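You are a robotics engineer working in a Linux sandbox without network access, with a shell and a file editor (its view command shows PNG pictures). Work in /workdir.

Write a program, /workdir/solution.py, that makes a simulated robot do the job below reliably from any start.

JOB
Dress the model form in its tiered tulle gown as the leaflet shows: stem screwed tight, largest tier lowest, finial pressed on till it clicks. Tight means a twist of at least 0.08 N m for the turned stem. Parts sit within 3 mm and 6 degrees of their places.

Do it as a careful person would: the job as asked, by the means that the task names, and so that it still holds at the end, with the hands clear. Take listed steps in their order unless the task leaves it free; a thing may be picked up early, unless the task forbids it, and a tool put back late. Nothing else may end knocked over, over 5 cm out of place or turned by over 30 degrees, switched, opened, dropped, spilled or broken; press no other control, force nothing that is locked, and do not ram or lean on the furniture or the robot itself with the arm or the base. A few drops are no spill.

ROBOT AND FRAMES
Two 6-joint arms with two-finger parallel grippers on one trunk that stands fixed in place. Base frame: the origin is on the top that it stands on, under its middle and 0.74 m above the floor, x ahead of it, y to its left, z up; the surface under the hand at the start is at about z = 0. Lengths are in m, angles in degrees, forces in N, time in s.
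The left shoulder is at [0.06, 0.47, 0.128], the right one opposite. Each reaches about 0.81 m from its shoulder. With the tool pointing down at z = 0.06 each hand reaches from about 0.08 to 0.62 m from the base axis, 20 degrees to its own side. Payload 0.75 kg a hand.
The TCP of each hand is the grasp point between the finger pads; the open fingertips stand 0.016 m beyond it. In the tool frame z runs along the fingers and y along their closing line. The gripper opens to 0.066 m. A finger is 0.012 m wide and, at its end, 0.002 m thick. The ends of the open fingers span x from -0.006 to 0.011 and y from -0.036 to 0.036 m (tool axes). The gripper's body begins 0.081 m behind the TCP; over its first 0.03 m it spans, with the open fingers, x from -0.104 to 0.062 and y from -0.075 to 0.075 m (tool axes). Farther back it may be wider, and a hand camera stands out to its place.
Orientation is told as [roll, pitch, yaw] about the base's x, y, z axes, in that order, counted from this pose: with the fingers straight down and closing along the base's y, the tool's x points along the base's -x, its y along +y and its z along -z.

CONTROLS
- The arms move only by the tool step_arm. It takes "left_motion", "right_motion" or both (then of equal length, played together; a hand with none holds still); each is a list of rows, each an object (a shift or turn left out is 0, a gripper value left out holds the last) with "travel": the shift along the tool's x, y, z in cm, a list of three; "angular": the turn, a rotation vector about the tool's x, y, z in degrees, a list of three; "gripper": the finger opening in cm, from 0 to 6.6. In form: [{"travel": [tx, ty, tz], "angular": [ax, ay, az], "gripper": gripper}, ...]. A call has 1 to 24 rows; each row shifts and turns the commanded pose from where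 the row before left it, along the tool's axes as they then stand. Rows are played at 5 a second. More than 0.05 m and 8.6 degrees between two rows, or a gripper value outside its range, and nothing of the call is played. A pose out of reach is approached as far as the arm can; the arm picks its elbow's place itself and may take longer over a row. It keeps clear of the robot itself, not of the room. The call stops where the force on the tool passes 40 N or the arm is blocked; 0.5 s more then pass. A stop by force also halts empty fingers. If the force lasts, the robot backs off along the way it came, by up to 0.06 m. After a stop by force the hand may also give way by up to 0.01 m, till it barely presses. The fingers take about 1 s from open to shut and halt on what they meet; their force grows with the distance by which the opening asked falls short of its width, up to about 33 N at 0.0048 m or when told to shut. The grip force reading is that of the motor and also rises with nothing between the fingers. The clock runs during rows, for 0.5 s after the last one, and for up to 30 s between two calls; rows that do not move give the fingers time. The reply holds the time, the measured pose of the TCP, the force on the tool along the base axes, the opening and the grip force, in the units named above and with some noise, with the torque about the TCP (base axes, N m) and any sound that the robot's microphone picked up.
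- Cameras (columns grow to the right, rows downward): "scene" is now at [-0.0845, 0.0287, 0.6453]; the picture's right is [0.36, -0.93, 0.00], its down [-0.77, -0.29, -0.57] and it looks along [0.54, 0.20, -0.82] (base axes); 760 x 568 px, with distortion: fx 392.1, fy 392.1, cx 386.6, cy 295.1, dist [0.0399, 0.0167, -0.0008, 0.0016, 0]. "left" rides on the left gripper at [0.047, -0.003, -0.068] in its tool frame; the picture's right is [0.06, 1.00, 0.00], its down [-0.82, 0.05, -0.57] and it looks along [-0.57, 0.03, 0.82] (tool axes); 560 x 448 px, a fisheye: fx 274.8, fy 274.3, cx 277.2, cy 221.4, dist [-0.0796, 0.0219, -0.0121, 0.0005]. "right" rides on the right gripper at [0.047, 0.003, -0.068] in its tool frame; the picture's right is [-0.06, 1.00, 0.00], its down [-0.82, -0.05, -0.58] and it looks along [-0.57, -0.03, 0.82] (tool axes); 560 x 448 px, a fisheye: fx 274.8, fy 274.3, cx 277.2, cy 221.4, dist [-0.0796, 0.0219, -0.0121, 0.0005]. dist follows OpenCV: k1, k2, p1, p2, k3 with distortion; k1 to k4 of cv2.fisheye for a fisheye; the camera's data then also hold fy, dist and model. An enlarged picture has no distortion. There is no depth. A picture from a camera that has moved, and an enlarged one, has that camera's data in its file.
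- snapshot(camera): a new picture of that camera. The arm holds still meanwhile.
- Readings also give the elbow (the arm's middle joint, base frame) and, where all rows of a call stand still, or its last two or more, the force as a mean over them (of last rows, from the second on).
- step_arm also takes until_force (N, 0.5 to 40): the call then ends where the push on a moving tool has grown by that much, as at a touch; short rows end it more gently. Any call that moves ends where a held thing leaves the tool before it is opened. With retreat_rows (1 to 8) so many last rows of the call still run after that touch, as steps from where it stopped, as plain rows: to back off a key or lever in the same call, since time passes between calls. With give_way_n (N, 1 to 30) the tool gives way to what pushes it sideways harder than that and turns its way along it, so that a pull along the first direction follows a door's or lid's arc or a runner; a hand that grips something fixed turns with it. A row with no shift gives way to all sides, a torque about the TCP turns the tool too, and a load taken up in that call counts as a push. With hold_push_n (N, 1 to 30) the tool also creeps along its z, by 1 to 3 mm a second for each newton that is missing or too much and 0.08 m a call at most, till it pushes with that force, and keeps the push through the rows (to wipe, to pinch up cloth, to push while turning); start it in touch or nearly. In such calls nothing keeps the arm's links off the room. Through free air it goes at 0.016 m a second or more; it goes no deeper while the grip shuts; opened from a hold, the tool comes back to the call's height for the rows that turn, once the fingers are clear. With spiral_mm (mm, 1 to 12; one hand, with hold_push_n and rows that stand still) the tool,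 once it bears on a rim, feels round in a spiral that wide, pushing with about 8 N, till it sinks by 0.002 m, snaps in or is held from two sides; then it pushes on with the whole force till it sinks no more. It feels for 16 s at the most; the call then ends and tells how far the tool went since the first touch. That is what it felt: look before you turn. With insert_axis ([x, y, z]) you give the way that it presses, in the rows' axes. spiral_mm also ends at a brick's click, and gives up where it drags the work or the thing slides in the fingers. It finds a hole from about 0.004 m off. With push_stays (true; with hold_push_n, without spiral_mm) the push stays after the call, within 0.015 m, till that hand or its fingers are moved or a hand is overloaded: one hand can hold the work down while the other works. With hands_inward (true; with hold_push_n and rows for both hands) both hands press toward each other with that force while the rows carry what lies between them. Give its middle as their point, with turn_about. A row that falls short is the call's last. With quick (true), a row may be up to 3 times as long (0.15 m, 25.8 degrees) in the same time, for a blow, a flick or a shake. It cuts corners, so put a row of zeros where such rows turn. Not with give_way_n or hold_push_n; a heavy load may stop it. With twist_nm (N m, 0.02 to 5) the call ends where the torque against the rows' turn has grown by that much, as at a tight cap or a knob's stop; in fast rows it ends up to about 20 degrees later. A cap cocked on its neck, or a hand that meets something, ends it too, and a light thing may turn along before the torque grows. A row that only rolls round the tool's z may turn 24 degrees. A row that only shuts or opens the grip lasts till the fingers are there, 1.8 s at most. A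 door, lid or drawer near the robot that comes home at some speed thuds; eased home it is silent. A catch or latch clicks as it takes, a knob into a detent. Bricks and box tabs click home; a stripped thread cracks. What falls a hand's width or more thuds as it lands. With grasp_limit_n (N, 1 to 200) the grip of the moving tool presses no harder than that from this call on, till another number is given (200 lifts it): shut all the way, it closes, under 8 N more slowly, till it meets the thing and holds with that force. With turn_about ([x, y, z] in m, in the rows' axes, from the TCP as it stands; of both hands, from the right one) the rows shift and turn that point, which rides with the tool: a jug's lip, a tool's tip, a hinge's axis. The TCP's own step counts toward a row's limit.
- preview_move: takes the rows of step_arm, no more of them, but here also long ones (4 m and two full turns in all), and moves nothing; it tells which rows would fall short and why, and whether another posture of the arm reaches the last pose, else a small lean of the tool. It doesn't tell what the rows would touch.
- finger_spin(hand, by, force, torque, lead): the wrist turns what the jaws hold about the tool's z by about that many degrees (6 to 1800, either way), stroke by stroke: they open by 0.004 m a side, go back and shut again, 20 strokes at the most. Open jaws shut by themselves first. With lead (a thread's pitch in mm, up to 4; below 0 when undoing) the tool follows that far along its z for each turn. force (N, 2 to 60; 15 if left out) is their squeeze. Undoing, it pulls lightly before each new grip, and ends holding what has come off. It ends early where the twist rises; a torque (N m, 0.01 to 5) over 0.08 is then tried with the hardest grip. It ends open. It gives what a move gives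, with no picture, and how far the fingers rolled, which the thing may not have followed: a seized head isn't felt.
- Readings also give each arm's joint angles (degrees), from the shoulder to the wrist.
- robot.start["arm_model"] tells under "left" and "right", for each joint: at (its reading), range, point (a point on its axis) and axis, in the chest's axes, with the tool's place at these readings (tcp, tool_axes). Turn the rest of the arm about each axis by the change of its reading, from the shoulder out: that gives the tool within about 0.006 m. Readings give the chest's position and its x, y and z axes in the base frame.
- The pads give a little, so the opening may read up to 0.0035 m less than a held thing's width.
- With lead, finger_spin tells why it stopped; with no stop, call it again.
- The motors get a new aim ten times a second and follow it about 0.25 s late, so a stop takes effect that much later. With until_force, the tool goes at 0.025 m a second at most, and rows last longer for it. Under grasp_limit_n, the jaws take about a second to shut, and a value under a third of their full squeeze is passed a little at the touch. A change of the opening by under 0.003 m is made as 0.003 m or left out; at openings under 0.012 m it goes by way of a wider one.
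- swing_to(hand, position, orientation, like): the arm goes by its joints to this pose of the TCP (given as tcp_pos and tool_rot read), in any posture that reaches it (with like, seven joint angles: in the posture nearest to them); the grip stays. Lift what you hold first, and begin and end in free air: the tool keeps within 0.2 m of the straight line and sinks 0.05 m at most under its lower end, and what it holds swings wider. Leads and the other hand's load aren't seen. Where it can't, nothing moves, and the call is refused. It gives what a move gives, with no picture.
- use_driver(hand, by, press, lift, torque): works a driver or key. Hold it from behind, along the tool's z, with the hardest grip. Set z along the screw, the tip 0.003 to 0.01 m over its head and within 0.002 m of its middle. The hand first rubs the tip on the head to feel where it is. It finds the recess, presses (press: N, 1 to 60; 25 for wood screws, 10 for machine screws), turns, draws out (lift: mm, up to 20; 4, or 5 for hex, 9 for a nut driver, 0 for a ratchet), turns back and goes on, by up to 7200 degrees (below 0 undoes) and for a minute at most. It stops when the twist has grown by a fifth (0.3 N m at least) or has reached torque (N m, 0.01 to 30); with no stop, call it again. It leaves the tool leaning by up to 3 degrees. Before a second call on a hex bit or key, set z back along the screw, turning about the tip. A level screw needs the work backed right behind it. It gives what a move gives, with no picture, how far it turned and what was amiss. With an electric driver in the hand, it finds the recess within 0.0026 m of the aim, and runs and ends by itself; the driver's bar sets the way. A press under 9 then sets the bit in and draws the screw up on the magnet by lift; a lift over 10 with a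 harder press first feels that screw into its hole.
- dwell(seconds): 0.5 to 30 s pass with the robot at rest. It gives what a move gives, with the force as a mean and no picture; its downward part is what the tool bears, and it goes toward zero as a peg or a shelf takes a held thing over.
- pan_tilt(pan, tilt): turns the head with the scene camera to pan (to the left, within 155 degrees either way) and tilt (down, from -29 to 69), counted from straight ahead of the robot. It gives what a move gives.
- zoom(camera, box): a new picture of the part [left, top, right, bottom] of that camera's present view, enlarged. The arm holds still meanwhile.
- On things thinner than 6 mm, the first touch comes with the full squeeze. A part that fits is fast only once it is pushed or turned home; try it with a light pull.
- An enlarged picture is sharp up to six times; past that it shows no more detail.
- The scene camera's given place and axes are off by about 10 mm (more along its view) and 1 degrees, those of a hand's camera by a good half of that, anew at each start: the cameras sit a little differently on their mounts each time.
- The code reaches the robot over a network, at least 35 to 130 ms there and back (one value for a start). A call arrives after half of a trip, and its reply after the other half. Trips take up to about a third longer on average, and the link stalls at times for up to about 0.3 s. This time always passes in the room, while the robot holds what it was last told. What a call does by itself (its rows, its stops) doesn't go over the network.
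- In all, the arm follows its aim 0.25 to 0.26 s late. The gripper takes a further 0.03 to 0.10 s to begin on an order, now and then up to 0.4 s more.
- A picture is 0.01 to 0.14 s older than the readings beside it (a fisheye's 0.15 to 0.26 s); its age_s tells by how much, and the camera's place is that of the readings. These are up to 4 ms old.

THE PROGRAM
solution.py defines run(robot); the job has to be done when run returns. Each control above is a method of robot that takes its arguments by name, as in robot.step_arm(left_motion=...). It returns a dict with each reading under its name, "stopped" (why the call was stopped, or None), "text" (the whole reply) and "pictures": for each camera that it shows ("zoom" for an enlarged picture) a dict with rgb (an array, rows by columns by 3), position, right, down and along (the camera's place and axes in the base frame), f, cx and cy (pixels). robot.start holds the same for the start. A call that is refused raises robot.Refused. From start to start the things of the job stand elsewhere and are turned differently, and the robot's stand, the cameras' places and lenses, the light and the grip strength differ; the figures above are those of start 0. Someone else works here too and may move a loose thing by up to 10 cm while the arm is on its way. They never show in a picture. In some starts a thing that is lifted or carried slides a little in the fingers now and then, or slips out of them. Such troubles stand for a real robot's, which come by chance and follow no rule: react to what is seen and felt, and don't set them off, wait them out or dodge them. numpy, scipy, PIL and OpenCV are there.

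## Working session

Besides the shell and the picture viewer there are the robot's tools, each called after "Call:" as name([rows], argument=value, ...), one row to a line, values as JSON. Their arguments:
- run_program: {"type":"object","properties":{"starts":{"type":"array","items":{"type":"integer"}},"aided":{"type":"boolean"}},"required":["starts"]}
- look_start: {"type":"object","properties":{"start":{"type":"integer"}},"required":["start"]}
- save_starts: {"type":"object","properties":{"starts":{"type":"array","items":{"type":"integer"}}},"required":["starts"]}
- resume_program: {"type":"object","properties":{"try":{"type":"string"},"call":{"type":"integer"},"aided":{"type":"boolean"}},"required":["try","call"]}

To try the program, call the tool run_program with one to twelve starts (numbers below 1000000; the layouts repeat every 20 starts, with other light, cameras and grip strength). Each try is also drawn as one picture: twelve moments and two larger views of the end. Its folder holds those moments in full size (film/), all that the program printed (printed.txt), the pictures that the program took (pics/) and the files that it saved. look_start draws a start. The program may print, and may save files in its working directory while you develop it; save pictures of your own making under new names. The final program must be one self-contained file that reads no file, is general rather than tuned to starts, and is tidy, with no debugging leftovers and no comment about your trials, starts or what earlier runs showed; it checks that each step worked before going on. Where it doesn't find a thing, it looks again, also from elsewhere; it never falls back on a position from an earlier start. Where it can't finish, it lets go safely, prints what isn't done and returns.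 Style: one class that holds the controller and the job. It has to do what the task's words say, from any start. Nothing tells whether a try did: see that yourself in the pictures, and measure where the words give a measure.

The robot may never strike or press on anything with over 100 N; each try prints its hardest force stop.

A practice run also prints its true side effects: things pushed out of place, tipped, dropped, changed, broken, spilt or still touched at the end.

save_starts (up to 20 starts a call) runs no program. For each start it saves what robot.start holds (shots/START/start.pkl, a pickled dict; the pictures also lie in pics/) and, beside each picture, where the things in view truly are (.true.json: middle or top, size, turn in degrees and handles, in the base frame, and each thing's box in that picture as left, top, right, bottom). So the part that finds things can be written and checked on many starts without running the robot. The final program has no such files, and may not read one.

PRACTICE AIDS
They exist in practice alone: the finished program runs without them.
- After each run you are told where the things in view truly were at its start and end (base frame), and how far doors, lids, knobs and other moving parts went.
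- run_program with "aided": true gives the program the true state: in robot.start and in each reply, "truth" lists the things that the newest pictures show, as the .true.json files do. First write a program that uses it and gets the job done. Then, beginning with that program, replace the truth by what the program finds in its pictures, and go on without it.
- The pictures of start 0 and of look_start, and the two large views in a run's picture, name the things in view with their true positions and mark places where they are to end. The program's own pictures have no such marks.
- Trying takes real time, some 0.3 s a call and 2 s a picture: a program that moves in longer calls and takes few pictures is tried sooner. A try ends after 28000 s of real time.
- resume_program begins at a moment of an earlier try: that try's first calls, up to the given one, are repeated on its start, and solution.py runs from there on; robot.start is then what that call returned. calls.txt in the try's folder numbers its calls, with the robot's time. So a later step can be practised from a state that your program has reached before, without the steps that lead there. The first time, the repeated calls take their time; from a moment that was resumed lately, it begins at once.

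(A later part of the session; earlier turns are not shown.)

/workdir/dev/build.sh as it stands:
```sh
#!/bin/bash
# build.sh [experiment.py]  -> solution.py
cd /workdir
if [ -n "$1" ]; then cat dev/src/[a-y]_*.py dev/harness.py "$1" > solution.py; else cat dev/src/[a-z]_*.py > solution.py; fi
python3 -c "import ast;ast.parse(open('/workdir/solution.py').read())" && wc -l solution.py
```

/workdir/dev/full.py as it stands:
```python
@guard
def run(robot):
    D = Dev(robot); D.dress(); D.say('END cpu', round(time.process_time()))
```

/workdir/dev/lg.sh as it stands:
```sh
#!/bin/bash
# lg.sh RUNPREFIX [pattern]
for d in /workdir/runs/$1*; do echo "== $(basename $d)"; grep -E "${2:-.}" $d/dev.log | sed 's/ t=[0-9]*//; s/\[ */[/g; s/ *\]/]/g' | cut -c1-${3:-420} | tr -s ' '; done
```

```bash
cd /workdir && dev/build.sh dev/full.py && df -h /workdir | tail -1
```

```text
1822 solution.py
/dev/vda        252G  6.3G   75G   8% /
```

Call:
run_program(starts=[80,81,82,83,84,85,86,87,92,97,98,99])

```text
start 80: the program ran to its end; ended at 913 s after 1010 calls; force stops 0; side effects: none; picture: runs/040_start80/film.png
truly, at the start (base frame, m): model form foot middle [0.288, 0.11, 0.017], turned -93.0 degrees; hoop cage middle [0.185, -0.145, 0.038], turned 103.0 degrees; largest tulle tier middle [0.391, 0.477, 0.056], turned -140.0 degrees; large tulle tier middle [0.442, 0.234, 0.046], turned 90.0 degrees; medium tulle tier middle [0.421, -0.079, 0.04], turned -79.0 degrees; small tulle tier middle [0.444, 0.072, 0.033], turned 84.0 degrees; satin sash middle [0.279, 0.29, 0.014], turned 141.0 degrees; model bodice middle [0.134, 0.168, 0.04], turned 169.0 degrees; neck ruff middle [0.18, 0.36, 0.006], turned 26.0 degrees; pearl choker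 middle [0.125, 0.066, 0.004], turned -38.0 degrees; turned stem middle [0.263, 0.007, 0.014], turned 19.0 degrees; neck finial middle [0.199, 0.258, 0.01], turned -110.0 degrees; feed block middle [0.445, -0.5, 0.027], turned -90.0 degrees; rubber buffer middle [0.295, -0.418, 0.007], turned -90.0 degrees; thumb nut middle [0.445, -0.595, 0.008], turned 90.0 degrees; fluter yoke middle [0.39, -0.325, 0.014], turned -90.0 degrees
truly, at the end (base frame, m): model form foot middle [0.289, 0.109, 0.017], turned -93.0 degrees; hoop cage middle [0.289, 0.109, 0.058], turned 123.0 degrees; largest tulle tier middle [0.289, 0.108, 0.062], turned -163.0 degrees; large tulle tier middle [0.289, 0.109, 0.094], turned 51.0 degrees; medium tulle tier middle [0.289, 0.108, 0.123], turned -78.0 degrees; small tulle tier middle [0.289, 0.108, 0.152], turned 44.0 degrees; satin sash middle [0.289, 0.108, 0.186], turned 101.0 degrees; model bodice middle [0.289, 0.109, 0.228], turned -160.0 degrees; neck ruff middle [0.289, 0.107, 0.246], turned 8.0 degrees; pearl choker middle [0.289, 0.108, 0.255], turned -37.0 degrees; turned stem middle [0.289, 0.109, 0.046], turned -79.0 degrees; neck finial middle [0.289, 0.108, 0.273], turned 105.0 degrees; rubber buffer middle [0.295, -0.418, 0.007], turned -90.0 degrees; feed block middle [0.445, -0.5, 0.027], turned -90.0 degrees; half bearing middle [0.22, -0.418, 0.008], turned -90.0 degrees; rubber buffer middle [0.295, -0.362, 0.007], turned -90.0 degrees
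Setback: the left arm stopped: stopped in row 4 (left hand): the held thing left the tool; the commanded pose is now the measured one
Setback: the left arm stopped: stopped in row 8 (left hand): the held thing left the tool; the commanded pose is now the measured one
The form is dressed.

start 81: the program ran to its end; ended at 816 s after 950 calls; force stops 0; side effects: none; picture: runs/040_start81/film.png
truly, at the start (base frame, m): model form foot middle [0.241, 0.108, 0.017], turned 173.0 degrees; hoop cage middle [0.136, -0.07, 0.038], turned -27.0 degrees; largest tulle tier middle [0.435, 0.428, 0.056], turned 90.0 degrees; large tulle tier middle [0.429, 0.243, 0.046], turned 82.0 degrees; medium tulle tier middle [0.416, -0.099, 0.04], turned 28.0 degrees; small tulle tier middle [0.384, 0.067, 0.033], turned 76.0 degrees; satin sash middle [0.213, 0.243, 0.014], turned 139.0 degrees; model bodice middle [0.102, 0.139, 0.04], turned -157.0 degrees; neck ruff middle [0.273, 0.328, 0.006], turned -10.0 degrees; pearl choker middle [0.293, 0.219, 0.004], turned 167.0 degrees; turned stem middle [0.099, 0.232, 0.014], turned 59.0 degrees; neck finial middle [0.275, 0.442, 0.01], turned 143.0 degrees; feed block middle [0.445, -0.5, 0.027], turned -90.0 degrees; rubber buffer middle [0.295, -0.418, 0.007], turned -90.0 degrees; thumb nut middle [0.445, -0.595, 0.008], turned 90.0 degrees; fluter yoke middle [0.39, -0.325, 0.014], turned -90.0 degrees
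truly, at the end (base frame, m): model form foot middle [0.242, 0.107, 0.017], turned 172.0 degrees; hoop cage middle [0.242, 0.107, 0.058], turned -57.0 degrees; largest tulle tier middle [0.241, 0.107, 0.062], turned 21.0 degrees; large tulle tier middle [0.242, 0.107, 0.094], turned 22.0 degrees; medium tulle tier middle [0.242, 0.108, 0.123], turned 48.0 degrees; small tulle tier middle [0.242, 0.107, 0.152], turned 36.0 degrees; satin sash middle [0.242, 0.107, 0.186], turned 130.0 degrees; model bodice middle [0.24, 0.108, 0.228], turned -136.0 degrees; neck ruff middle [0.241, 0.107, 0.246], turned -38.0 degrees; pearl choker middle [0.241, 0.107, 0.255], turned -23.0 degrees; turned stem middle [0.242, 0.107, 0.046], turned 65.0 degrees; neck finial middle [0.241, 0.107, 0.273], turned 167.0 degrees; rubber buffer middle [0.295, -0.418, 0.007], turned -90.0 degrees; feed block middle [0.445, -0.5, 0.027], turned -90.0 degrees; half bearing middle [0.22, -0.418, 0.008], turned -90.0 degrees; rubber buffer middle [0.295, -0.362, 0.007], turned -90.0 degrees
Setback: the turned stem is not where it was
The form is dressed.

start 82: the program ran to its end; ended at 792 s after 861 calls; force stops 0; side effects: none; picture: runs/040_start82/film.png
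truly, at the start (base frame, m): model form foot middle [0.196, 0.177, 0.017], turned -154.0 degrees; hoop cage middle [0.318, -0.026, 0.038], turned -122.0 degrees; largest tulle tier middle [0.411, 0.437, 0.056], turned 90.0 degrees; large tulle tier middle [0.44, 0.255, 0.046], turned 90.0 degrees; medium tulle tier middle [0.514, -0.116, 0.04], turned -170.0 degrees; small tulle tier middle [0.465, 0.08, 0.033], turned 90.0 degrees; satin sash middle [0.312, 0.149, 0.014], turned 130.0 degrees; model bodice middle [0.255, 0.498, 0.04], turned 170.0 degrees; neck ruff middle [0.065, 0.335, 0.006], turned 69.0 degrees; pearl choker middle [0.093, 0.077, 0.004], turned -96.0 degrees; turned stem middle [0.258, 0.325, 0.014], turned 68.0 degrees; neck finial middle [0.264, 0.425, 0.01], turned -85.0 degrees; double bearing middle [0.295, -0.25, 0.015], turned -90.0 degrees; chalk cartridge middle [0.395, 0.635, 0.022], turned 90.0 degrees; half bearing middle [0.22, -0.25, 0.008], turned -90.0 degrees; double bearing middle [0.295, -0.306, 0.015], turned -90.0 degrees
truly, at the end (base frame, m): model form foot middle [0.197, 0.176, 0.017], turned -155.0 degrees; hoop cage middle [0.197, 0.175, 0.058], turned -130.0 degrees; largest tulle tier middle [0.198, 0.175, 0.062], turned 30.0 degrees; large tulle tier middle [0.198, 0.175, 0.094], turned 50.0 degrees; medium tulle tier middle [0.197, 0.175, 0.123], turned -160.0 degrees; small tulle tier middle [0.197, 0.175, 0.152], turned 71.0 degrees; satin sash middle [0.197, 0.174, 0.186], turned 74.0 degrees; model bodice middle [0.199, 0.174, 0.228], turned 97.0 degrees; neck ruff middle [0.198, 0.173, 0.246], turned 95.0 degrees; pearl choker middle [0.198, 0.173, 0.255], turned 158.0 degrees; turned stem middle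 [0.197, 0.176, 0.046], turned 81.0 degrees; neck finial middle [0.198, 0.174, 0.273], turned 110.0 degrees; rubber buffer middle [0.295, -0.418, 0.007], turned -90.0 degrees; feed block middle [0.445, -0.5, 0.027], turned -90.0 degrees; half bearing middle [0.22, -0.418, 0.008], turned -90.0 degrees; rubber buffer middle [0.295, -0.362, 0.007], turned -90.0 degrees
Setback: the left arm does not reach
Setback: the neck ruff is not in the fingers
The form is dressed.

start 83: the program ran to its end; ended at 832 s after 857 calls; force stops 0; side effects: none; picture: runs/040_start83/film.png
truly, at the start (base frame, m): model form foot middle [0.273, 0.075, 0.017], turned -2.0 degrees; hoop cage middle [0.269, -0.127, 0.038], turned -45.0 degrees; largest tulle tier middle [0.386, 0.451, 0.056], turned 89.0 degrees; large tulle tier middle [0.44, 0.255, 0.046], turned 90.0 degrees; medium tulle tier middle [0.47, -0.157, 0.04], turned 106.0 degrees; small tulle tier middle [0.413, 0.036, 0.033], turned 65.0 degrees; satin sash middle [0.189, 0.306, 0.014], turned -99.0 degrees; model bodice middle [0.247, 0.428, 0.04], turned -16.0 degrees; neck ruff middle [0.294, 0.269, 0.006], turned -112.0 degrees; pearl choker middle [0.153, 0.047, 0.004], turned -27.0 degrees; turned stem middle [0.316, 0.188, 0.014], turned -135.0 degrees; neck finial middle [0.209, 0.246, 0.01], turned -149.0 degrees; feed block middle [0.445, -0.5, 0.027], turned -90.0 degrees; rubber buffer middle [0.295, -0.418, 0.007], turned -90.0 degrees; thumb nut middle [0.445, -0.595, 0.008], turned 90.0 degrees; fluter yoke middle [0.39, -0.325, 0.014], turned -90.0 degrees
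truly, at the end (base frame, m): model form foot middle [0.273, 0.074, 0.017], turned -2.0 degrees; largest tulle tier middle [0.274, 0.074, 0.062], turned 28.0 degrees; large tulle tier middle [0.273, 0.074, 0.094], turned 60.0 degrees; medium tulle tier middle [0.274, 0.074, 0.123], turned 136.0 degrees; small tulle tier middle [0.274, 0.075, 0.152], turned 105.0 degrees; satin sash middle [0.273, 0.074, 0.186], turned -117.0 degrees; model bodice middle [0.273, 0.073, 0.228], turned -56.0 degrees; neck ruff middle [0.274, 0.074, 0.246], turned -102.0 degrees; pearl choker middle [0.274, 0.074, 0.255], turned -77.0 degrees; turned stem middle [0.273, 0.074, 0.046], turned 134.0 degrees; neck finial middle [0.274, 0.074, 0.273], turned 86.0 degrees; rubber buffer middle [0.295, -0.418, 0.007], turned -90.0 degrees; half bearing middle [0.22, -0.418, 0.008], turned -90.0 degrees; feed block middle [0.445, -0.5, 0.027], turned -90.0 degrees; rubber buffer middle [0.295, -0.362, 0.007], turned -90.0 degrees; half bearing middle [0.22, -0.362, 0.008], turned -90.0 degrees
Setback: the satin sash is not in the fingers
The form is dressed.

start 84: the program ran to its end; ended at 740 s after 715 calls; force stops 0; side effects: none; picture: runs/040_start84/film.png
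truly, at the start (base frame, m): model form foot middle [0.317, 0.054, 0.017], turned -115.0 degrees; hoop cage middle [0.153, 0.089, 0.038], turned -87.0 degrees; largest tulle tier middle [0.436, 0.455, 0.056], turned 88.0 degrees; large tulle tier middle [0.396, 0.231, 0.046], turned 84.0 degrees; medium tulle tier middle [0.316, -0.138, 0.04], turned 108.0 degrees; small tulle tier middle [0.456, 0.08, 0.033], turned 88.0 degrees; satin sash middle [0.208, 0.202, 0.014], turned 132.0 degrees; model bodice middle [0.271, 0.381, 0.04], turned 176.0 degrees; neck ruff middle [0.092, 0.283, 0.006], turned 114.0 degrees; pearl choker middle [0.271, 0.284, 0.004], turned -110.0 degrees; turned stem middle [0.189, 0.314, 0.014], turned -19.0 degrees; neck finial middle [0.285, 0.467, 0.01], turned 63.0 degrees; feed block middle [0.445, -0.5, 0.027], turned -90.0 degrees; rubber buffer middle [0.295, -0.418, 0.007], turned -90.0 degrees; thumb nut middle [0.445, -0.595, 0.008], turned 90.0 degrees; fluter yoke middle [0.39, -0.325, 0.014], turned -90.0 degrees
truly, at the end (base frame, m): model form foot middle [0.317, 0.054, 0.017], turned -115.0 degrees; hoop cage middle [0.317, 0.053, 0.058], turned -68.0 degrees; largest tulle tier middle [0.317, 0.053, 0.062], turned 27.0 degrees; large tulle tier middle [0.317, 0.054, 0.094], turned 64.0 degrees; medium tulle tier middle [0.318, 0.054, 0.123], turned 107.0 degrees; small tulle tier middle [0.317, 0.053, 0.152], turned 109.0 degrees; satin sash middle [0.317, 0.053, 0.186], turned 100.0 degrees; model bodice middle [0.318, 0.054, 0.228], turned 146.0 degrees; neck ruff middle [0.317, 0.053, 0.246], turned 154.0 degrees; pearl choker middle [0.317, 0.052, 0.255], turned -99.0 degrees; turned stem middle [0.317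, 0.054, 0.046], turned 36.0 degrees; neck finial middle [0.317, 0.053, 0.273], turned 95.0 degrees; rubber buffer middle [0.295, -0.418, 0.007], turned -90.0 degrees; feed block middle [0.445, -0.5, 0.027], turned -90.0 degrees; half bearing middle [0.22, -0.418, 0.008], turned -90.0 degrees; rubber buffer middle [0.295, -0.362, 0.007], turned -90.0 degrees
Setback: the satin sash is not where it was
The form is dressed.

start 85: the program ran to its end; ended at 849 s after 877 calls; force stops 0; side effects: none; picture: runs/040_start85/film.png
truly, at the start (base frame, m): model form foot middle [0.079, 0.225, 0.017], turned -90.0 degrees; hoop cage middle [0.192, -0.08, 0.038], turned -75.0 degrees; largest tulle tier middle [0.38, 0.464, 0.056], turned -88.0 degrees; large tulle tier middle [0.411, 0.279, 0.046], turned 89.0 degrees; medium tulle tier middle [0.464, -0.151, 0.04], turned 177.0 degrees; small tulle tier middle [0.439, 0.001, 0.033], turned 100.0 degrees; satin sash middle [0.389, 0.124, 0.014], turned 155.0 degrees; model bodice middle [0.223, 0.093, 0.04], turned -15.0 degrees; neck ruff middle [0.244, 0.179, 0.006], turned -29.0 degrees; pearl choker middle [0.328, -0.012, 0.004], turned -69.0 degrees; turned stem middle [0.179, 0.271, 0.014], turned -128.0 degrees; neck finial middle [0.305, 0.091, 0.01], turned 175.0 degrees; feed block middle [0.445, -0.5, 0.027], turned -90.0 degrees; rubber buffer middle [0.295, -0.418, 0.007], turned -90.0 degrees; thumb nut middle [0.445, -0.595, 0.008], turned 90.0 degrees; fluter yoke middle [0.39, -0.325, 0.014], turned -90.0 degrees
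truly, at the end (base frame, m): model form foot middle [0.08, 0.223, 0.017], turned -91.0 degrees; hoop cage middle [0.08, 0.223, 0.058], turned -88.0 degrees; largest tulle tier middle [0.08, 0.223, 0.062], turned -168.0 degrees; large tulle tier middle [0.08, 0.223, 0.094], turned 39.0 degrees; medium tulle tier middle [0.08, 0.223, 0.123], turned -161.0 degrees; small tulle tier middle [0.08, 0.223, 0.152], turned 71.0 degrees; satin sash middle [0.08, 0.223, 0.186], turned 115.0 degrees; model bodice middle [0.079, 0.222, 0.228], turned -34.0 degrees; neck ruff middle [0.079, 0.223, 0.246], turned -79.0 degrees; pearl choker middle [0.08, 0.223, 0.255], turned -79.0 degrees; turned stem middle [0.08, 0.223, 0.046], turned 156.0 degrees; neck finial middle [0.079, 0.223, 0.273], turned 75.0 degrees; rubber buffer middle [0.295, -0.418, 0.007], turned -90.0 degrees; feed block middle [0.445, -0.5, 0.027], turned -90.0 degrees; half bearing middle [0.22, -0.418, 0.008], turned -90.0 degrees; rubber buffer middle [0.295, -0.362, 0.007], turned -90.0 degrees
The form is dressed.

start 86: the program ran to its end; ended at 831 s after 979 calls; force stops 0; side effects: none; picture: runs/040_start86/film.png
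truly, at the start (base frame, m): model form foot middle [0.271, 0.069, 0.017], turned -67.0 degrees; hoop cage middle [0.202, -0.149, 0.038], turned 5.0 degrees; largest tulle tier middle [0.43, 0.44, 0.056], turned 90.0 degrees; large tulle tier middle [0.44, 0.255, 0.046], turned 90.0 degrees; medium tulle tier middle [0.422, -0.152, 0.04], turned 94.0 degrees; small tulle tier middle [0.458, 0.095, 0.033], turned 85.0 degrees; satin sash middle [0.267, 0.19, 0.014], turned -121.0 degrees; model bodice middle [0.225, 0.279, 0.04], turned 168.0 degrees; neck ruff middle [0.287, 0.475, 0.006], turned -22.0 degrees; pearl choker middle [0.405, -0.009, 0.004], turned 13.0 degrees; turned stem middle [0.1, 0.15, 0.014], turned -97.0 degrees; neck finial middle [0.047, 0.341, 0.01], turned -177.0 degrees; double bearing middle [0.295, -0.25, 0.015], turned -90.0 degrees; half bearing middle [0.22, -0.25, 0.008], turned -90.0 degrees; double bearing middle [0.295, -0.306, 0.015], turned -90.0 degrees; fluter yoke middle [0.39, -0.325, 0.014], turned -90.0 degrees
truly, at the end (base frame, m): model form foot middle [0.272, 0.068, 0.017], turned -67.0 degrees; hoop cage middle [0.272, 0.067, 0.058], turned 4.0 degrees; largest tulle tier middle [0.272, 0.067, 0.062], turned 29.0 degrees; large tulle tier middle [0.272, 0.067, 0.094], turned 50.0 degrees; medium tulle tier middle [0.272, 0.067, 0.123], turned 125.0 degrees; small tulle tier middle [0.272, 0.067, 0.152], turned 116.0 degrees; satin sash middle [0.271, 0.067, 0.186], turned 89.0 degrees; model bodice middle [0.272, 0.067, 0.228], turned 158.0 degrees; neck ruff middle [0.271, 0.066, 0.246], turned -132.0 degrees; pearl choker middle [0.271, 0.066, 0.255], turned 74.0 degrees; turned stem middle [0.272, 0.068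, 0.046], turned -52.0 degrees; neck finial middle [0.271, 0.066, 0.273], turned 165.0 degrees; rubber buffer middle [0.295, -0.418, 0.007], turned -90.0 degrees; feed block middle [0.445, -0.5, 0.027], turned -90.0 degrees; half bearing middle [0.22, -0.418, 0.008], turned -90.0 degrees; rubber buffer middle [0.295, -0.362, 0.007], turned -90.0 degrees
The form is dressed.

start 87: the program ran to its end; ended at 902 s after 1081 calls; force stops 0; side effects: none; picture: runs/040_start87/film.png
truly, at the start (base frame, m): model form foot middle [0.231, -0.031, 0.017], turned 171.0 degrees; hoop cage middle [0.23, -0.161, 0.038], turned 90.0 degrees; largest tulle tier middle [0.409, 0.449, 0.056], turned 94.0 degrees; large tulle tier middle [0.389, 0.25, 0.046], turned 94.0 degrees; medium tulle tier middle [0.415, -0.111, 0.04], turned -160.0 degrees; small tulle tier middle [0.425, 0.054, 0.033], turned 91.0 degrees; satin sash middle [0.262, 0.353, 0.014], turned -18.0 degrees; model bodice middle [0.145, 0.13, 0.04], turned -177.0 degrees; neck ruff middle [0.131, 0.35, 0.006], turned 12.0 degrees; pearl choker middle [0.25, 0.13, 0.004], turned 36.0 degrees; turned stem middle [0.213, 0.274, 0.014], turned 95.0 degrees; neck finial middle [0.266, 0.493, 0.01], turned -165.0 degrees; feed block middle [0.445, -0.5, 0.027], turned -90.0 degrees; rubber buffer middle [0.295, -0.418, 0.007], turned -90.0 degrees; thumb nut middle [0.445, -0.595, 0.008], turned 90.0 degrees; fluter yoke middle [0.39, -0.325, 0.014], turned -90.0 degrees
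truly, at the end (base frame, m): model form foot middle [0.234, -0.028, 0.017], turned 165.0 degrees; hoop cage middle [0.234, -0.028, 0.058], turned 94.0 degrees; largest tulle tier middle [0.234, -0.028, 0.062], turned 34.0 degrees; large tulle tier middle [0.234, -0.028, 0.094], turned 65.0 degrees; medium tulle tier middle [0.235, -0.028, 0.123], turned -139.0 degrees; small tulle tier middle [0.234, -0.028, 0.152], turned 72.0 degrees; satin sash middle [0.235, -0.028, 0.186], turned -48.0 degrees; model bodice middle [0.236, -0.026, 0.228], turned 136.0 degrees; neck ruff middle [0.235, -0.027, 0.246], turned 144.0 degrees; pearl choker middle [0.234, -0.027, 0.255], turned 97.0 degrees; turned stem middle [0.234, -0.028, 0.046], turned -102.0 degrees; neck finial middle [0.235, -0.027, 0.273], turned 99.0 degrees; rubber buffer middle [0.295, -0.418, 0.007], turned -90.0 degrees; feed block middle [0.445, -0.5, 0.027], turned -90.0 degrees; half bearing middle [0.22, -0.418, 0.008], turned -90.0 degrees; rubber buffer middle [0.295, -0.362, 0.007], turned -90.0 degrees
Setback: the satin sash is not where it was
The form is dressed.

start 92: the program ran to its end; ended at 813 s after 740 calls; force stops 0; side effects: none; picture: runs/040_start92/film.png
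truly, at the start (base frame, m): model form foot middle [0.314, 0.013, 0.017], turned 34.0 degrees; hoop cage middle [0.149, -0.014, 0.038], turned 173.0 degrees; largest tulle tier middle [0.41, 0.488, 0.056], turned 64.0 degrees; large tulle tier middle [0.435, 0.239, 0.046], turned 89.0 degrees; medium tulle tier middle [0.392, -0.151, 0.04], turned 80.0 degrees; small tulle tier middle [0.459, 0.083, 0.033], turned 91.0 degrees; satin sash middle [0.156, 0.364, 0.014], turned -145.0 degrees; model bodice middle [0.247, 0.559, 0.014], turned 130.0 degrees; neck ruff middle [0.142, 0.215, 0.006], turned -145.0 degrees; pearl choker middle [0.161, 0.113, 0.004], turned -55.0 degrees; turned stem middle [0.227, 0.216, 0.014], turned 144.0 degrees; neck finial middle [0.321, 0.157, 0.01], turned -98.0 degrees; feed block middle [0.445, -0.5, 0.027], turned -90.0 degrees; rubber buffer middle [0.295, -0.418, 0.007], turned -90.0 degrees; thumb nut middle [0.445, -0.595, 0.008], turned 90.0 degrees; fluter yoke middle [0.39, -0.325, 0.014], turned -90.0 degrees
truly, at the end (base frame, m): model form foot middle [0.313, 0.012, 0.017], turned 34.0 degrees; largest tulle tier middle [0.313, 0.012, 0.062], turned -5.0 degrees; large tulle tier middle [0.313, 0.012, 0.094], turned 50.0 degrees; medium tulle tier middle [0.313, 0.012, 0.123], turned 101.0 degrees; small tulle tier middle [0.313, 0.012, 0.152], turned 122.0 degrees; satin sash middle [0.313, 0.012, 0.186], turned -150.0 degrees; model bodice middle [0.313, 0.011, 0.228], turned 35.0 degrees; neck ruff middle [0.312, 0.012, 0.246], turned -14.0 degrees; pearl choker middle [0.313, 0.012, 0.255], turned -4.0 degrees; turned stem middle [0.313, 0.012, 0.046], turned 156.0 degrees; neck finial middle [0.312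, 0.012, 0.273], turned 104.0 degrees; rubber buffer middle [0.295, -0.418, 0.007], turned -90.0 degrees; half bearing middle [0.22, -0.418, 0.008], turned -90.0 degrees; feed block middle [0.445, -0.5, 0.027], turned -90.0 degrees; rubber buffer middle [0.295, -0.362, 0.007], turned -90.0 degrees; half bearing middle [0.22, -0.362, 0.008], turned -90.0 degrees
Setback: the left arm stopped: stopped in row 8 (left hand): the held thing left the tool; the commanded pose is now the measured one
The form is dressed.

start 97: the program ran to its end; ended at 848 s after 920 calls; force stops 0; side effects: none; picture: runs/040_start97/film.png
truly, at the start (base frame, m): model form foot middle [0.284, 0.057, 0.017], turned -88.0 degrees; hoop cage middle [0.219, -0.125, 0.038], turned -52.0 degrees; largest tulle tier middle [0.363, 0.459, 0.056], turned -121.0 degrees; large tulle tier middle [0.431, 0.25, 0.046], turned 90.0 degrees; medium tulle tier middle [0.401, -0.136, 0.04], turned -111.0 degrees; small tulle tier middle [0.423, 0.056, 0.033], turned -11.0 degrees; satin sash middle [0.126, 0.007, 0.014], turned -14.0 degrees; model bodice middle [0.077, 0.186, 0.04], turned -71.0 degrees; neck ruff middle [0.309, 0.25, 0.006], turned -175.0 degrees; pearl choker middle [0.292, 0.143, 0.004], turned 171.0 degrees; turned stem middle [0.214, 0.256, 0.014], turned 154.0 degrees; neck finial middle [0.201, 0.491, 0.01], turned -109.0 degrees; double bearing middle [0.295, -0.25, 0.015], turned -90.0 degrees; half bearing middle [0.22, -0.25, 0.008], turned -90.0 degrees; gown leaflet middle [0.629, 0.195, 0.133], turned -90.0 degrees; double bearing middle [0.295, -0.306, 0.015], turned -90.0 degrees
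truly, at the end (base frame, m): model form foot middle [0.285, 0.054, 0.017], turned -88.0 degrees; largest tulle tier middle [0.285, 0.054, 0.062], turned -179.0 degrees; large tulle tier middle [0.286, 0.054, 0.094], turned 51.0 degrees; medium tulle tier middle [0.285, 0.054, 0.123], turned -91.0 degrees; small tulle tier middle [0.285, 0.054, 0.152], turned -21.0 degrees; satin sash middle [0.286, 0.053, 0.186], turned 56.0 degrees; model bodice middle [0.285, 0.052, 0.228], turned -51.0 degrees; neck ruff middle [0.285, 0.053, 0.246], turned 164.0 degrees; pearl choker middle [0.285, 0.053, 0.255], turned -50.0 degrees; turned stem middle [0.285, 0.054, 0.046], turned -171.0 degrees; neck finial middle [0.286, 0.053, 0.273], turned 134.0 degrees; rubber buffer middle [0.295, -0.418, 0.007], turned -90.0 degrees; feed block middle [0.445, -0.5, 0.027], turned -90.0 degrees; half bearing middle [0.22, -0.418, 0.008], turned -90.0 degrees; rubber buffer middle [0.295, -0.362, 0.007], turned -90.0 degrees; half bearing middle [0.22, -0.362, 0.008], turned -90.0 degrees
Setback: the pearl choker is not where it was
The form is dressed.

start 98: the program ran to its end; ended at 879 s after 752 calls; force stops 0; side effects: none; picture: runs/040_start98/film.png
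truly, at the start (base frame, m): model form foot middle [0.282, 0.074, 0.017], turned -93.0 degrees; hoop cage middle [0.207, -0.124, 0.038], turned -60.0 degrees; largest tulle tier middle [0.425, 0.442, 0.056], turned 86.0 degrees; large tulle tier middle [0.44, 0.255, 0.046], turned 90.0 degrees; medium tulle tier middle [0.381, -0.15, 0.04], turned -170.0 degrees; small tulle tier middle [0.442, 0.089, 0.033], turned 158.0 degrees; satin sash middle [0.221, 0.341, 0.014], turned 159.0 degrees; model bodice middle [0.162, 0.074, 0.04], turned -48.0 degrees; neck ruff middle [0.175, 0.189, 0.006], turned -117.0 degrees; pearl choker middle [0.317, 0.233, 0.004], turned -66.0 degrees; turned stem middle [0.281, 0.336, 0.014], turned -170.0 degrees; neck finial middle [0.081, 0.171, 0.01], turned 25.0 degrees; feed block middle [0.445, -0.5, 0.027], turned -90.0 degrees; rubber buffer middle [0.295, -0.418, 0.007], turned -90.0 degrees; thumb nut middle [0.445, -0.595, 0.008], turned 90.0 degrees; fluter yoke middle [0.39, -0.325, 0.014], turned -90.0 degrees
truly, at the end (base frame, m): model form foot middle [0.282, 0.073, 0.017], turned -93.0 degrees; hoop cage middle [0.282, 0.073, 0.058], turned -40.0 degrees; largest tulle tier middle [0.282, 0.073, 0.062], turned -7.0 degrees; large tulle tier middle [0.283, 0.073, 0.094], turned 50.0 degrees; medium tulle tier middle [0.283, 0.073, 0.123], turned -143.0 degrees; small tulle tier middle [0.283, 0.073, 0.152], turned 159.0 degrees; satin sash middle [0.282, 0.073, 0.186], turned 110.0 degrees; model bodice middle [0.281, 0.072, 0.228], turned -59.0 degrees; neck ruff middle [0.282, 0.072, 0.246], turned -137.0 degrees; pearl choker middle [0.282, 0.072, 0.255], turned -116.0 degrees; turned stem middle [0.282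, 0.073, 0.046], turned -110.0 degrees; neck finial middle [0.282, 0.073, 0.273], turned 101.0 degrees; rubber buffer middle [0.295, -0.418, 0.007], turned -90.0 degrees; feed block middle [0.445, -0.5, 0.027], turned -90.0 degrees; half bearing middle [0.22, -0.418, 0.008], turned -90.0 degrees; rubber buffer middle [0.295, -0.362, 0.007], turned -90.0 degrees
Setback: the left arm stopped: stopped in row 3 (left hand): the held thing left the tool; the commanded pose is now the measured one
Setback: the left arm stopped: stopped in row 4 (left hand): the held thing left the tool; the commanded pose is now the measured one
The form is dressed.

start 99: the program ran to its end; ended at 860 s after 1099 calls; force stops 0; side effects: none; picture: runs/040_start99/film.png
truly, at the start (base frame, m): model form foot middle [0.32, 0.072, 0.017], turned 95.0 degrees; hoop cage middle [0.226, -0.102, 0.038], turned -106.0 degrees; largest tulle tier middle [0.494, 0.462, 0.056], turned -72.0 degrees; large tulle tier middle [0.42, 0.247, 0.046], turned 89.0 degrees; medium tulle tier middle [0.422, -0.115, 0.04], turned -114.0 degrees; small tulle tier middle [0.448, 0.059, 0.033], turned 90.0 degrees; satin sash middle [0.285, 0.257, 0.014], turned -51.0 degrees; model bodice middle [0.181, 0.547, 0.04], turned -129.0 degrees; neck ruff middle [0.181, 0.302, 0.006], turned 100.0 degrees; pearl choker middle [0.197, 0.015, 0.004], turned -152.0 degrees; turned stem middle [0.296, 0.175, 0.014], turned 68.0 degrees; neck finial middle [0.139, 0.123, 0.01], turned 129.0 degrees; feed block middle [0.445, -0.5, 0.027], turned -90.0 degrees; rubber buffer middle [0.295, -0.418, 0.007], turned -90.0 degrees; thumb nut middle [0.445, -0.595, 0.008], turned 90.0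 degrees; fluter leaflet middle [0.629, -0.57, 0.133], turned -90.0 degrees
truly, at the end (base frame, m): model form foot middle [0.32, 0.071, 0.017], turned 95.0 degrees; hoop cage middle [0.32, 0.071, 0.058], turned -107.0 degrees; largest tulle tier middle [0.32, 0.071, 0.062], turned -131.0 degrees; large tulle tier middle [0.32, 0.071, 0.094], turned 60.0 degrees; medium tulle tier middle [0.321, 0.071, 0.123], turned -93.0 degrees; small tulle tier middle [0.32, 0.071, 0.152], turned 70.0 degrees; satin sash middle [0.321, 0.07, 0.186], turned -51.0 degrees; model bodice middle [0.322, 0.072, 0.228], turned 140.0 degrees; neck ruff middle [0.321, 0.071, 0.246], turned 90.0 degrees; pearl choker middle [0.321, 0.07, 0.255], turned 108.0 degrees; turned stem middle [0.32, 0.071, 0.046], turned 120.0 degrees; neck finial middle [0.321, 0.071, 0.273], turned 137.0 degrees; rubber buffer middle [0.295, -0.418, 0.007], turned -90.0 degrees; feed block middle [0.445, -0.5, 0.027], turned -90.0 degrees; half bearing middle [0.22, -0.418, 0.008], turned -90.0 degrees; rubber buffer middle [0.295, -0.362, 0.007], turned -90.0 degrees
The form is dressed.
```

```bash
cd /workdir; bash dev/lg.sh 040 'PRINT|NOTE' 260 | grep -v 'snap\|click' | head -80; bash dev/lg.sh 040 'SCREW' 900 | sed 's/.*|//'; cat dev/drift.py
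```

```text
== 040_start80
 [469] step_arm NOTE stopped in row 4 (left hand): the held thing left the tool; the commanded pose is now the measured one
[469] PRINT Setback: the left arm stopped: stopped in row 4 (left hand): the held thing left the tool; the commanded pose is now the measured one
 [804] step_arm NOTE stopped in row 8 (left hand): the held thing left the tool; the commanded pose is now the measured one
[804] PRINT Setback: the left arm stopped: stopped in row 8 (left hand): the held thing left the tool; the commanded pose is now the measured one
[1010] PRINT The form is dressed.
== 040_start81
[97] PRINT Setback: the turned stem is not where it was
[950] PRINT The form is dressed.
== 040_start82
[693] PRINT Setback: the left arm does not reach
[716] PRINT Setback: the neck ruff is not in the fingers
[861] PRINT The form is dressed.
== 040_start83
[555] PRINT Setback: the satin sash is not in the fingers
[857] PRINT The form is dressed.
== 040_start84
[426] PRINT Setback: the satin sash is not where it was
[715] PRINT The form is dressed.
== 040_start85
[877] PRINT The form is dressed.
== 040_start86
[979] PRINT The form is dressed.
== 040_start87
[633] PRINT Setback: the satin sash is not where it was
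[1081] PRINT The form is dressed.
== 040_start92
 [434] step_arm NOTE heard: thud | stopped in row 8 (left hand): the held thing left the tool; the commanded pose is now the measured one
[434] PRINT Setback: the left arm stopped: stopped in row 8 (left hand): the held thing left the tool; the commanded pose is now the measured one
[740] PRINT The form is dressed.
== 040_start97
[581] PRINT Setback: the pearl choker is not where it was
[920] PRINT The form is dressed.
== 040_start98
 [114] step_arm NOTE stopped in row 3 (left hand): the held thing left the tool; the commanded pose is now the measured one
[114] PRINT Setback: the left arm stopped: stopped in row 3 (left hand): the held thing left the tool; the commanded pose is now the measured one
 [198] step_arm NOTE stopped in row 4 (left hand): the held thing left the tool; the commanded pose is now the measured one
[198] PRINT Setback: the left arm stopped: stopped in row 4 (left hand): the held thing left the tool; the commanded pose is now the measured one
[752] PRINT The form is dressed.
== 040_start99
[1099] PRINT The form is dressed.
== 040_start80
 0 0 -1 6 5 4 6 2 5 0 5 4 10 (12) (11) (13) (10) 17 (13) (17) (15) (17) 25 (21) (24) (19) (15) <F7 ff23>
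== 040_start81
 0 6 4 1 5 -1 2 -1 0 1 4 -1 7 40 (36) (30) (26) (25) <F8 ff33>
== 040_start82
 6 2 6 7 2 3 -2 6 2 2 -3 4 9 31 (30) (29) (20) (21) <F9 ff33>
== 040_start83
 3 1 0 2 4 4 2 -1 2 6 5 8 4 15 (16) (15) (14) (12) 16 (20) (27) (18) (15) <F4 ff33>
== 040_start84
 6 2 5 4 3 5 3 3 4 7 3 3 7 13 (18) (13) (8) (6) 34 (28) (26) (21) (21) <F6 ff28>
== 040_start85
 8 0 2 -1 2 -1 1 1 3 3 1 3 13 (17) (13) (16) (17) 37 (26) (22) (26) (18) <F8 ff24>
== 040_start86
 1 2 5 1 3 6 2 6 1 3 1 4 15 (15) (14) (13) (16) 30 (31) (23) (22) (21) <F4 ff27>
== 040_start87
 5 7 2 6 6 5 6 2 0 8 2 2 5 15 (14) (12) (10) (8) 20 (23) (15) (20) (15) <F2 ff28>
== 040_start92
 7 0 2 1 2 3 4 1 2 6 3 8 4 14 (17) (20) (16) (18) 40 (38) (33) (35) (30) <F6 ff33>
== 040_start97
 1 4 1 3 3 0 2 3 -3 6 2 2 11 (11) (8) (-3) 25 (18) (20) (8) (8) 26 (19) (26) (21) (19) <F5 ff26>
== 040_start98
 1 3 3 4 2 5 5 1 3 4 2 5 15 (11) (14) (15) (13) 17 (14) (19) (21) (17) 38 (33) (27) (26) (22) <F4 ff33>
== 040_start99
 0 3 0 3 -1 1 2 -1 2 -1 2 1 12 (10) (7) (9) (7) 17 (15) (13) (13) (10) 32 (22) (27) (25) (18) <F9 ff28>
import sys,glob,re,numpy as np
for d in sorted(glob.glob(f'/workdir/runs/{sys.argv[1]}*')):
    P={};T={}
    for l in open(d+'/dev.log'):
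        m=re.search(r'DONE (\w+) \[(.*?)\] (.*)',l)
        if m: P[m[1]]=np.array(m[2].split(),float); T[m[1]]=eval(m[3])
    if 'stem' not in P: continue
    print(d[-11:],' '.join(f'{k[:4]} {(v-P["stem"])[0]:.1f},{(v-P["stem"])[1]:.1f}' for k,v in P.items() if k!='stem'))
    if T['stem']: print('      truth',' '.join(f'{k[:4]} {1000*(v[0]-T["stem"][0]):.1f},{1000*(v[1]-T["stem"][1]):.1f}' for k,v in T.items() if k!='stem' and v))
```

View /workdir/runs/040_start82/film.png

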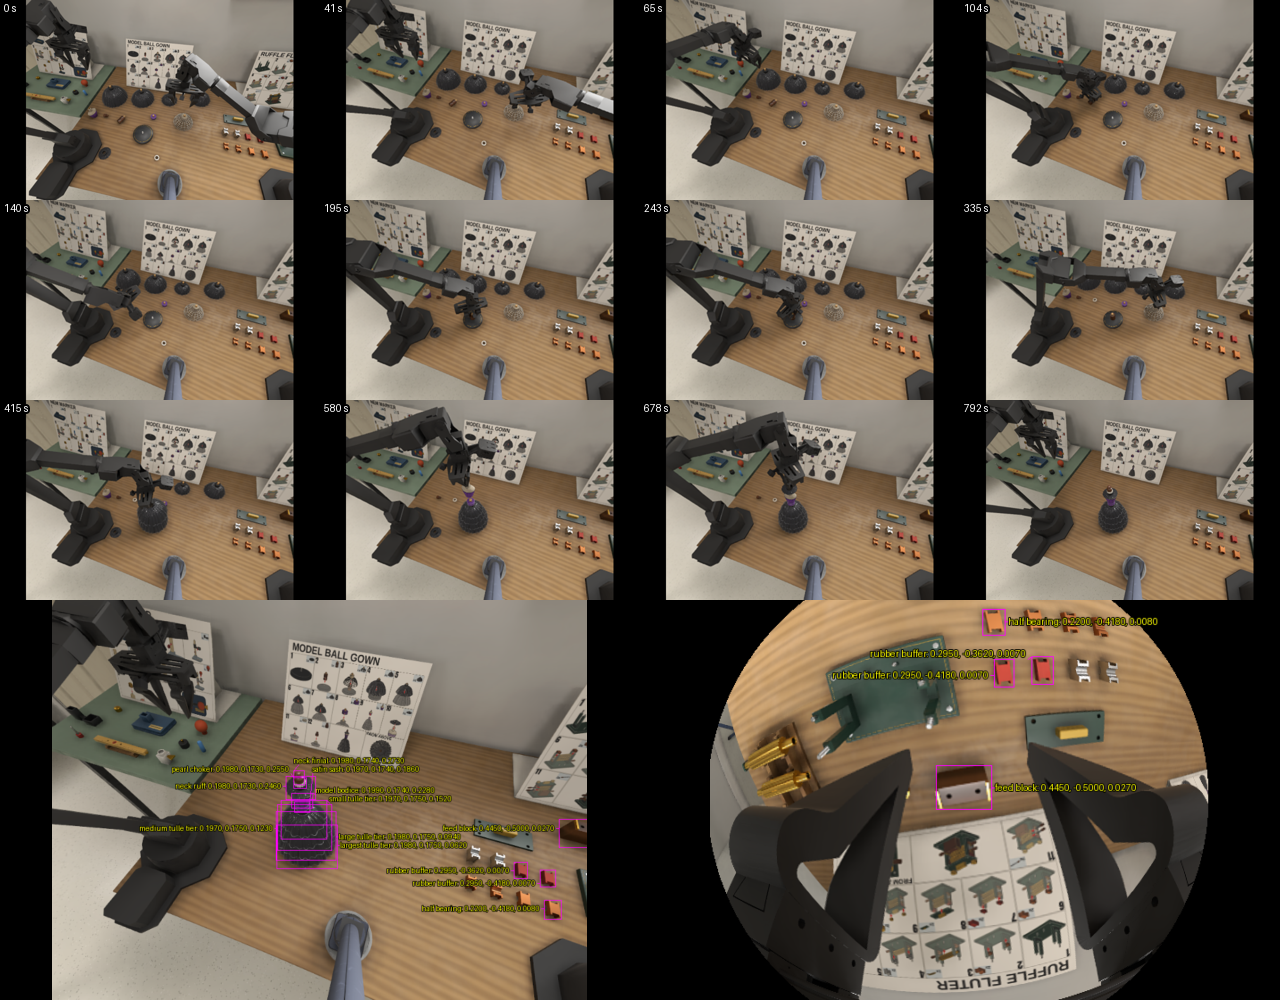

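```bash
cd /workdir/dev && python3 drift.py 040; python3 drift.py 038
```

```text
040_start80 cage 0.4,-0.6 larg 0.2,-1.2 larg -0.1,-0.1 medi -0.1,-0.7 smal -0.1,-1.0 sash 0.0,-0.6 bodi 0.0,-1.0 ruff 0.4,-1.8 chok 0.8,-1.8 fini 0.4,-1.5
040_start81 cage -0.3,-0.1 larg -0.7,-0.5 larg -0.4,-0.2 medi -0.1,-0.3 smal 0.6,-0.1 sash 0.2,0.2 bodi -0.9,-0.3 ruff -0.9,0.0 chok -0.9,-0.6 fini -1.1,-0.1
040_start82 cage 0.3,0.3 larg 0.5,0.2 larg 0.8,-0.1 medi 0.1,0.3 smal 0.4,-0.2 sash 0.1,0.3 bodi -0.1,-0.3 ruff 0.1,-1.0 chok 0.2,-1.3 fini 0.1,-0.8
040_start83 cage 0.0,0.2 larg 0.5,0.1 larg -0.2,-1.1 medi -0.2,-0.2 smal 0.0,-0.1 sash 0.0,-0.1 bodi 0.1,-0.8 ruff -0.3,-0.3 chok -0.2,-0.5 fini -0.4,-1.0
040_start84 cage 0.6,-0.2 larg -0.2,-0.9 larg 0.5,-0.1 medi 0.3,0.1 smal 0.4,0.2 sash 0.1,0.0 bodi -0.2,-0.5 ruff -0.2,-0.7 chok -0.3,-0.9 fini -0.2,-0.6
040_start85 cage -0.7,0.1 larg 0.5,-0.9 larg -0.3,-0.5 medi -0.8,-0.4 smal -0.2,-0.9 sash -0.4,-0.8 bodi -0.9,0.3 ruff -1.1,-0.3 chok -0.6,-1.1 fini -1.2,-0.8
040_start86 cage -1.1,-0.7 larg -0.7,-0.9 larg -0.2,-0.4 medi -0.4,-1.1 smal -0.2,0.0 sash -0.7,-0.4 bodi -1.2,-1.6 ruff -1.6,-1.7 chok -1.7,-1.7 fini -1.9,-1.1
040_start87 cage 0.1,-0.2 larg 0.3,-0.6 larg 1.1,-0.3 medi 0.7,-0.1 smal 0.3,0.3 sash 0.8,0.4 bodi 0.9,0.1 ruff 1.4,0.7 chok 1.2,0.7 fini 1.0,0.7
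040_start92 cage -0.7,-0.1 larg -1.7,0.5 larg -1.7,-0.1 medi -1.7,0.0 smal -1.5,-0.1 sash -1.4,-0.2 bodi -2.4,1.8 ruff -2.0,0.3 chok -2.2,0.8 fini -2.4,0.6
040_start97 cage -0.1,-0.7 larg -0.1,-0.7 larg 0.3,-1.3 medi -0.1,-0.5 smal 0.0,-0.1 sash -0.7,0.7 bodi -0.6,-0.4 ruff -0.9,-0.5 chok -0.7,-1.0 fini -0.8,-0.3
040_start98 cage 0.1,-0.5 larg -0.6,-0.7 larg -0.1,-1.0 medi 0.2,-0.6 smal 0.2,-0.2 sash 0.1,-0.2 bodi -0.4,-0.5 ruff -0.2,-0.7 chok -0.7,-1.0 fini -0.1,-1.5
040_start99 cage 0.1,-1.2 larg -0.6,-0.5 larg 0.4,-0.7 medi 0.3,-1.7 smal 0.4,-0.6 sash -0.2,-0.7 bodi -0.1,0.1 ruff 0.1,0.2 chok 0.1,-0.7 fini 0.2,-0.4
038_start68 cage -0.3,0.3 larg -0.2,0.0 larg 0.1,0.3 medi -0.1,0.0 smal 0.1,0.3 sash -0.6,0.5 bodi -0.5,-0.5 ruff -1.5,-0.3 chok -1.0,-0.7 fini -1.0,-0.2
      truth cage 0.0,1.0 larg 1.0,1.0 larg 1.0,1.0 medi 1.0,0.0 smal 1.0,1.0 sash 0.0,1.0 bodi 0.0,0.0 ruff 0.0,-1.0 chok 0.0,-1.0 fini 0.0,0.0
038_start69 cage -1.1,0.1 larg 0.0,0.1 larg -0.2,0.0 medi -0.5,-0.4 smal 0.3,-0.3 sash -0.3,-0.1 bodi 0.5,-1.1 ruff 0.3,-0.8 chok -0.1,-1.4 fini 0.6,-1.2
      truth cage 1.0,1.0 larg 1.0,0.0 larg 0.0,0.0 medi 1.0,1.0 smal 1.0,0.0 sash 0.0,0.0 bodi 1.0,-2.0 ruff 0.0,-1.0 chok 1.0,-1.0 fini 1.0,-1.0
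038_start70 cage -0.4,-0.1 larg 0.2,-0.6 larg 0.1,-1.0 medi -0.1,-0.5 smal -0.7,-0.5 sash -0.6,0.1 bodi -1.0,0.3 ruff -0.8,0.0 chok -0.7,-0.3 fini -1.2,-0.8
      truth cage 0.0,-1.0 larg 1.0,-1.0 larg 1.0,-2.0 medi 1.0,-1.0 smal 0.0,-1.0 sash 0.0,-1.0 bodi 0.0,1.0 ruff 0.0,-1.0 chok 0.0,0.0 fini -1.0,-1.0
038_start71 cage 0.0,-0.3 larg -1.1,-0.6 larg -0.7,-0.8 medi -0.3,-0.5 smal -0.2,-1.1 sash -0.5,-0.2 bodi -0.1,-1.8 ruff 0.1,-1.5 chok 0.3,-2.3 fini -0.4,-1.6
      truth cage 1.0,0.0 larg 0.0,-1.0 larg 0.0,-1.0 medi 1.0,-1.0 smal 0.0,-1.0 sash 0.0,0.0 bodi 0.0,-1.0 ruff 1.0,-1.0 chok 1.0,-2.0 fini 0.0,-2.0
038_start72 cage 2.5,0.4 larg 1.4,0.4 larg 0.9,0.1 medi 0.9,-0.5 smal 1.4,0.1 sash 1.5,0.3 bodi 1.1,0.0 ruff 1.2,-0.3 chok 1.6,-0.2 fini 0.8,-0.3
      truth cage 0.0,0.0 larg -1.0,0.0 larg -1.0,-1.0 medi -1.0,0.0 smal -1.0,0.0 sash -1.0,-1.0 bodi 0.0,-1.0 ruff -1.0,-1.0 chok -1.0,-1.0 fini -1.0,-2.0
038_start73 cage 0.4,-0.8 larg 0.1,-0.2 larg -0.1,0.1 medi -1.0,-0.6 smal 0.2,0.4 sash 0.4,0.6 bodi 0.3,0.0 ruff 0.2,-0.1 chok 0.3,0.1 fini -0.1,-0.4
      truth cage -1.0,0.0 larg 0.0,0.0 larg 0.0,0.0 medi 0.0,1.0 smal 0.0,0.0 sash 0.0,0.0 bodi 1.0,0.0 ruff 1.0,-1.0 chok 0.0,-1.0 fini 1.0,-1.0
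038_start74 cage 0.1,-0.3 larg -0.2,-0.4 larg 0.1,-0.1 medi 0.6,0.0 smal -0.1,-0.2 sash -0.4,-0.1 bodi 0.4,0.2 ruff 0.6,0.0 chok -0.4,0.3 fini 0.1,0.1
      truth cage 0.0,0.0 larg 0.0,-1.0 larg 1.0,0.0 medi 1.0,0.0 smal 0.0,0.0 sash 0.0,-1.0 bodi 2.0,-1.0 ruff 1.0,0.0 chok 0.0,0.0 fini 1.0,-1.0
038_start75 cage -0.3,-0.2 larg 0.2,0.3 larg 0.3,-0.9 medi 0.1,-0.6 smal -0.1,-0.2 sash -0.2,-0.1 bodi -0.2,-0.3 ruff -0.3,-0.6 chok -0.2,-1.4 fini -0.1,-0.5
      truth cage 0.0,0.0 larg 0.0,0.0 larg 1.0,-1.0 medi 1.0,0.0 smal 0.0,0.0 sash 0.0,0.0 bodi 1.0,0.0 ruff 1.0,-1.0 chok 1.0,-1.0 fini 1.0,-1.0
038_start76 cage -0.4,0.4 larg 0.4,-0.2 larg 0.4,-0.7 medi 0.0,-0.4 smal 0.2,-0.8 sash 0.1,0.0 bodi 0.4,-0.9 ruff 0.7,-1.4 chok 0.6,-1.7 fini 0.8,-0.9
      truth cage 0.0,0.0 larg 1.0,0.0 larg 0.0,-1.0 medi 1.0,0.0 smal 0.0,0.0 sash 0.0,0.0 bodi 1.0,-2.0 ruff 1.0,-1.0 chok 1.0,-2.0 fini 1.0,-1.0
038_start77 cage -0.1,-0.5 larg -0.1,0.4 larg -0.1,-1.0 medi 0.3,-0.8 smal -0.6,-0.3 sash -1.3,-0.2 bodi -1.1,-0.7 ruff -1.7,0.1 chok -1.4,-1.1 fini -1.6,-0.4
      truth cage 0.0,1.0 larg 0.0,1.0 larg 0.0,0.0 medi 0.0,0.0 smal 0.0,0.0 sash -1.0,0.0 bodi -1.0,-1.0 ruff -1.0,0.0 chok -1.0,-1.0 fini 0.0,-1.0
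038_start78 cage 0.2,-0.9 larg -0.1,-1.2 larg -0.6,-0.4 medi 0.3,-0.5 smal 0.1,-0.6 sash -0.6,-0.3 bodi 0.2,-1.4 ruff 0.1,-1.5 chok -0.2,-1.9 fini 0.0,-1.8
      truth cage 0.0,1.0 larg 0.0,-1.0 larg 0.0,0.0 medi 1.0,1.0 smal 1.0,0.0 sash 0.0,1.0 bodi 0.0,-1.0 ruff 1.0,-1.0 chok 0.0,-1.0 fini 1.0,-1.0
038_start79 cage -0.1,-1.3 larg -0.4,-0.8 larg -0.3,-0.6 medi -0.3,-1.2 smal 0.1,-0.4 sash -0.9,-0.1 bodi 0.1,-0.4 ruff 0.3,-1.0 chok 0.5,-0.6 fini -0.1,-0.9
      truth cage -1.0,0.0 larg -1.0,0.0 larg 0.0,0.0 medi 0.0,0.0 smal 0.0,0.0 sash -1.0,1.0 bodi 1.0,1.0 ruff 0.0,-1.0 chok 1.0,-1.0 fini 0.0,-1.0
```

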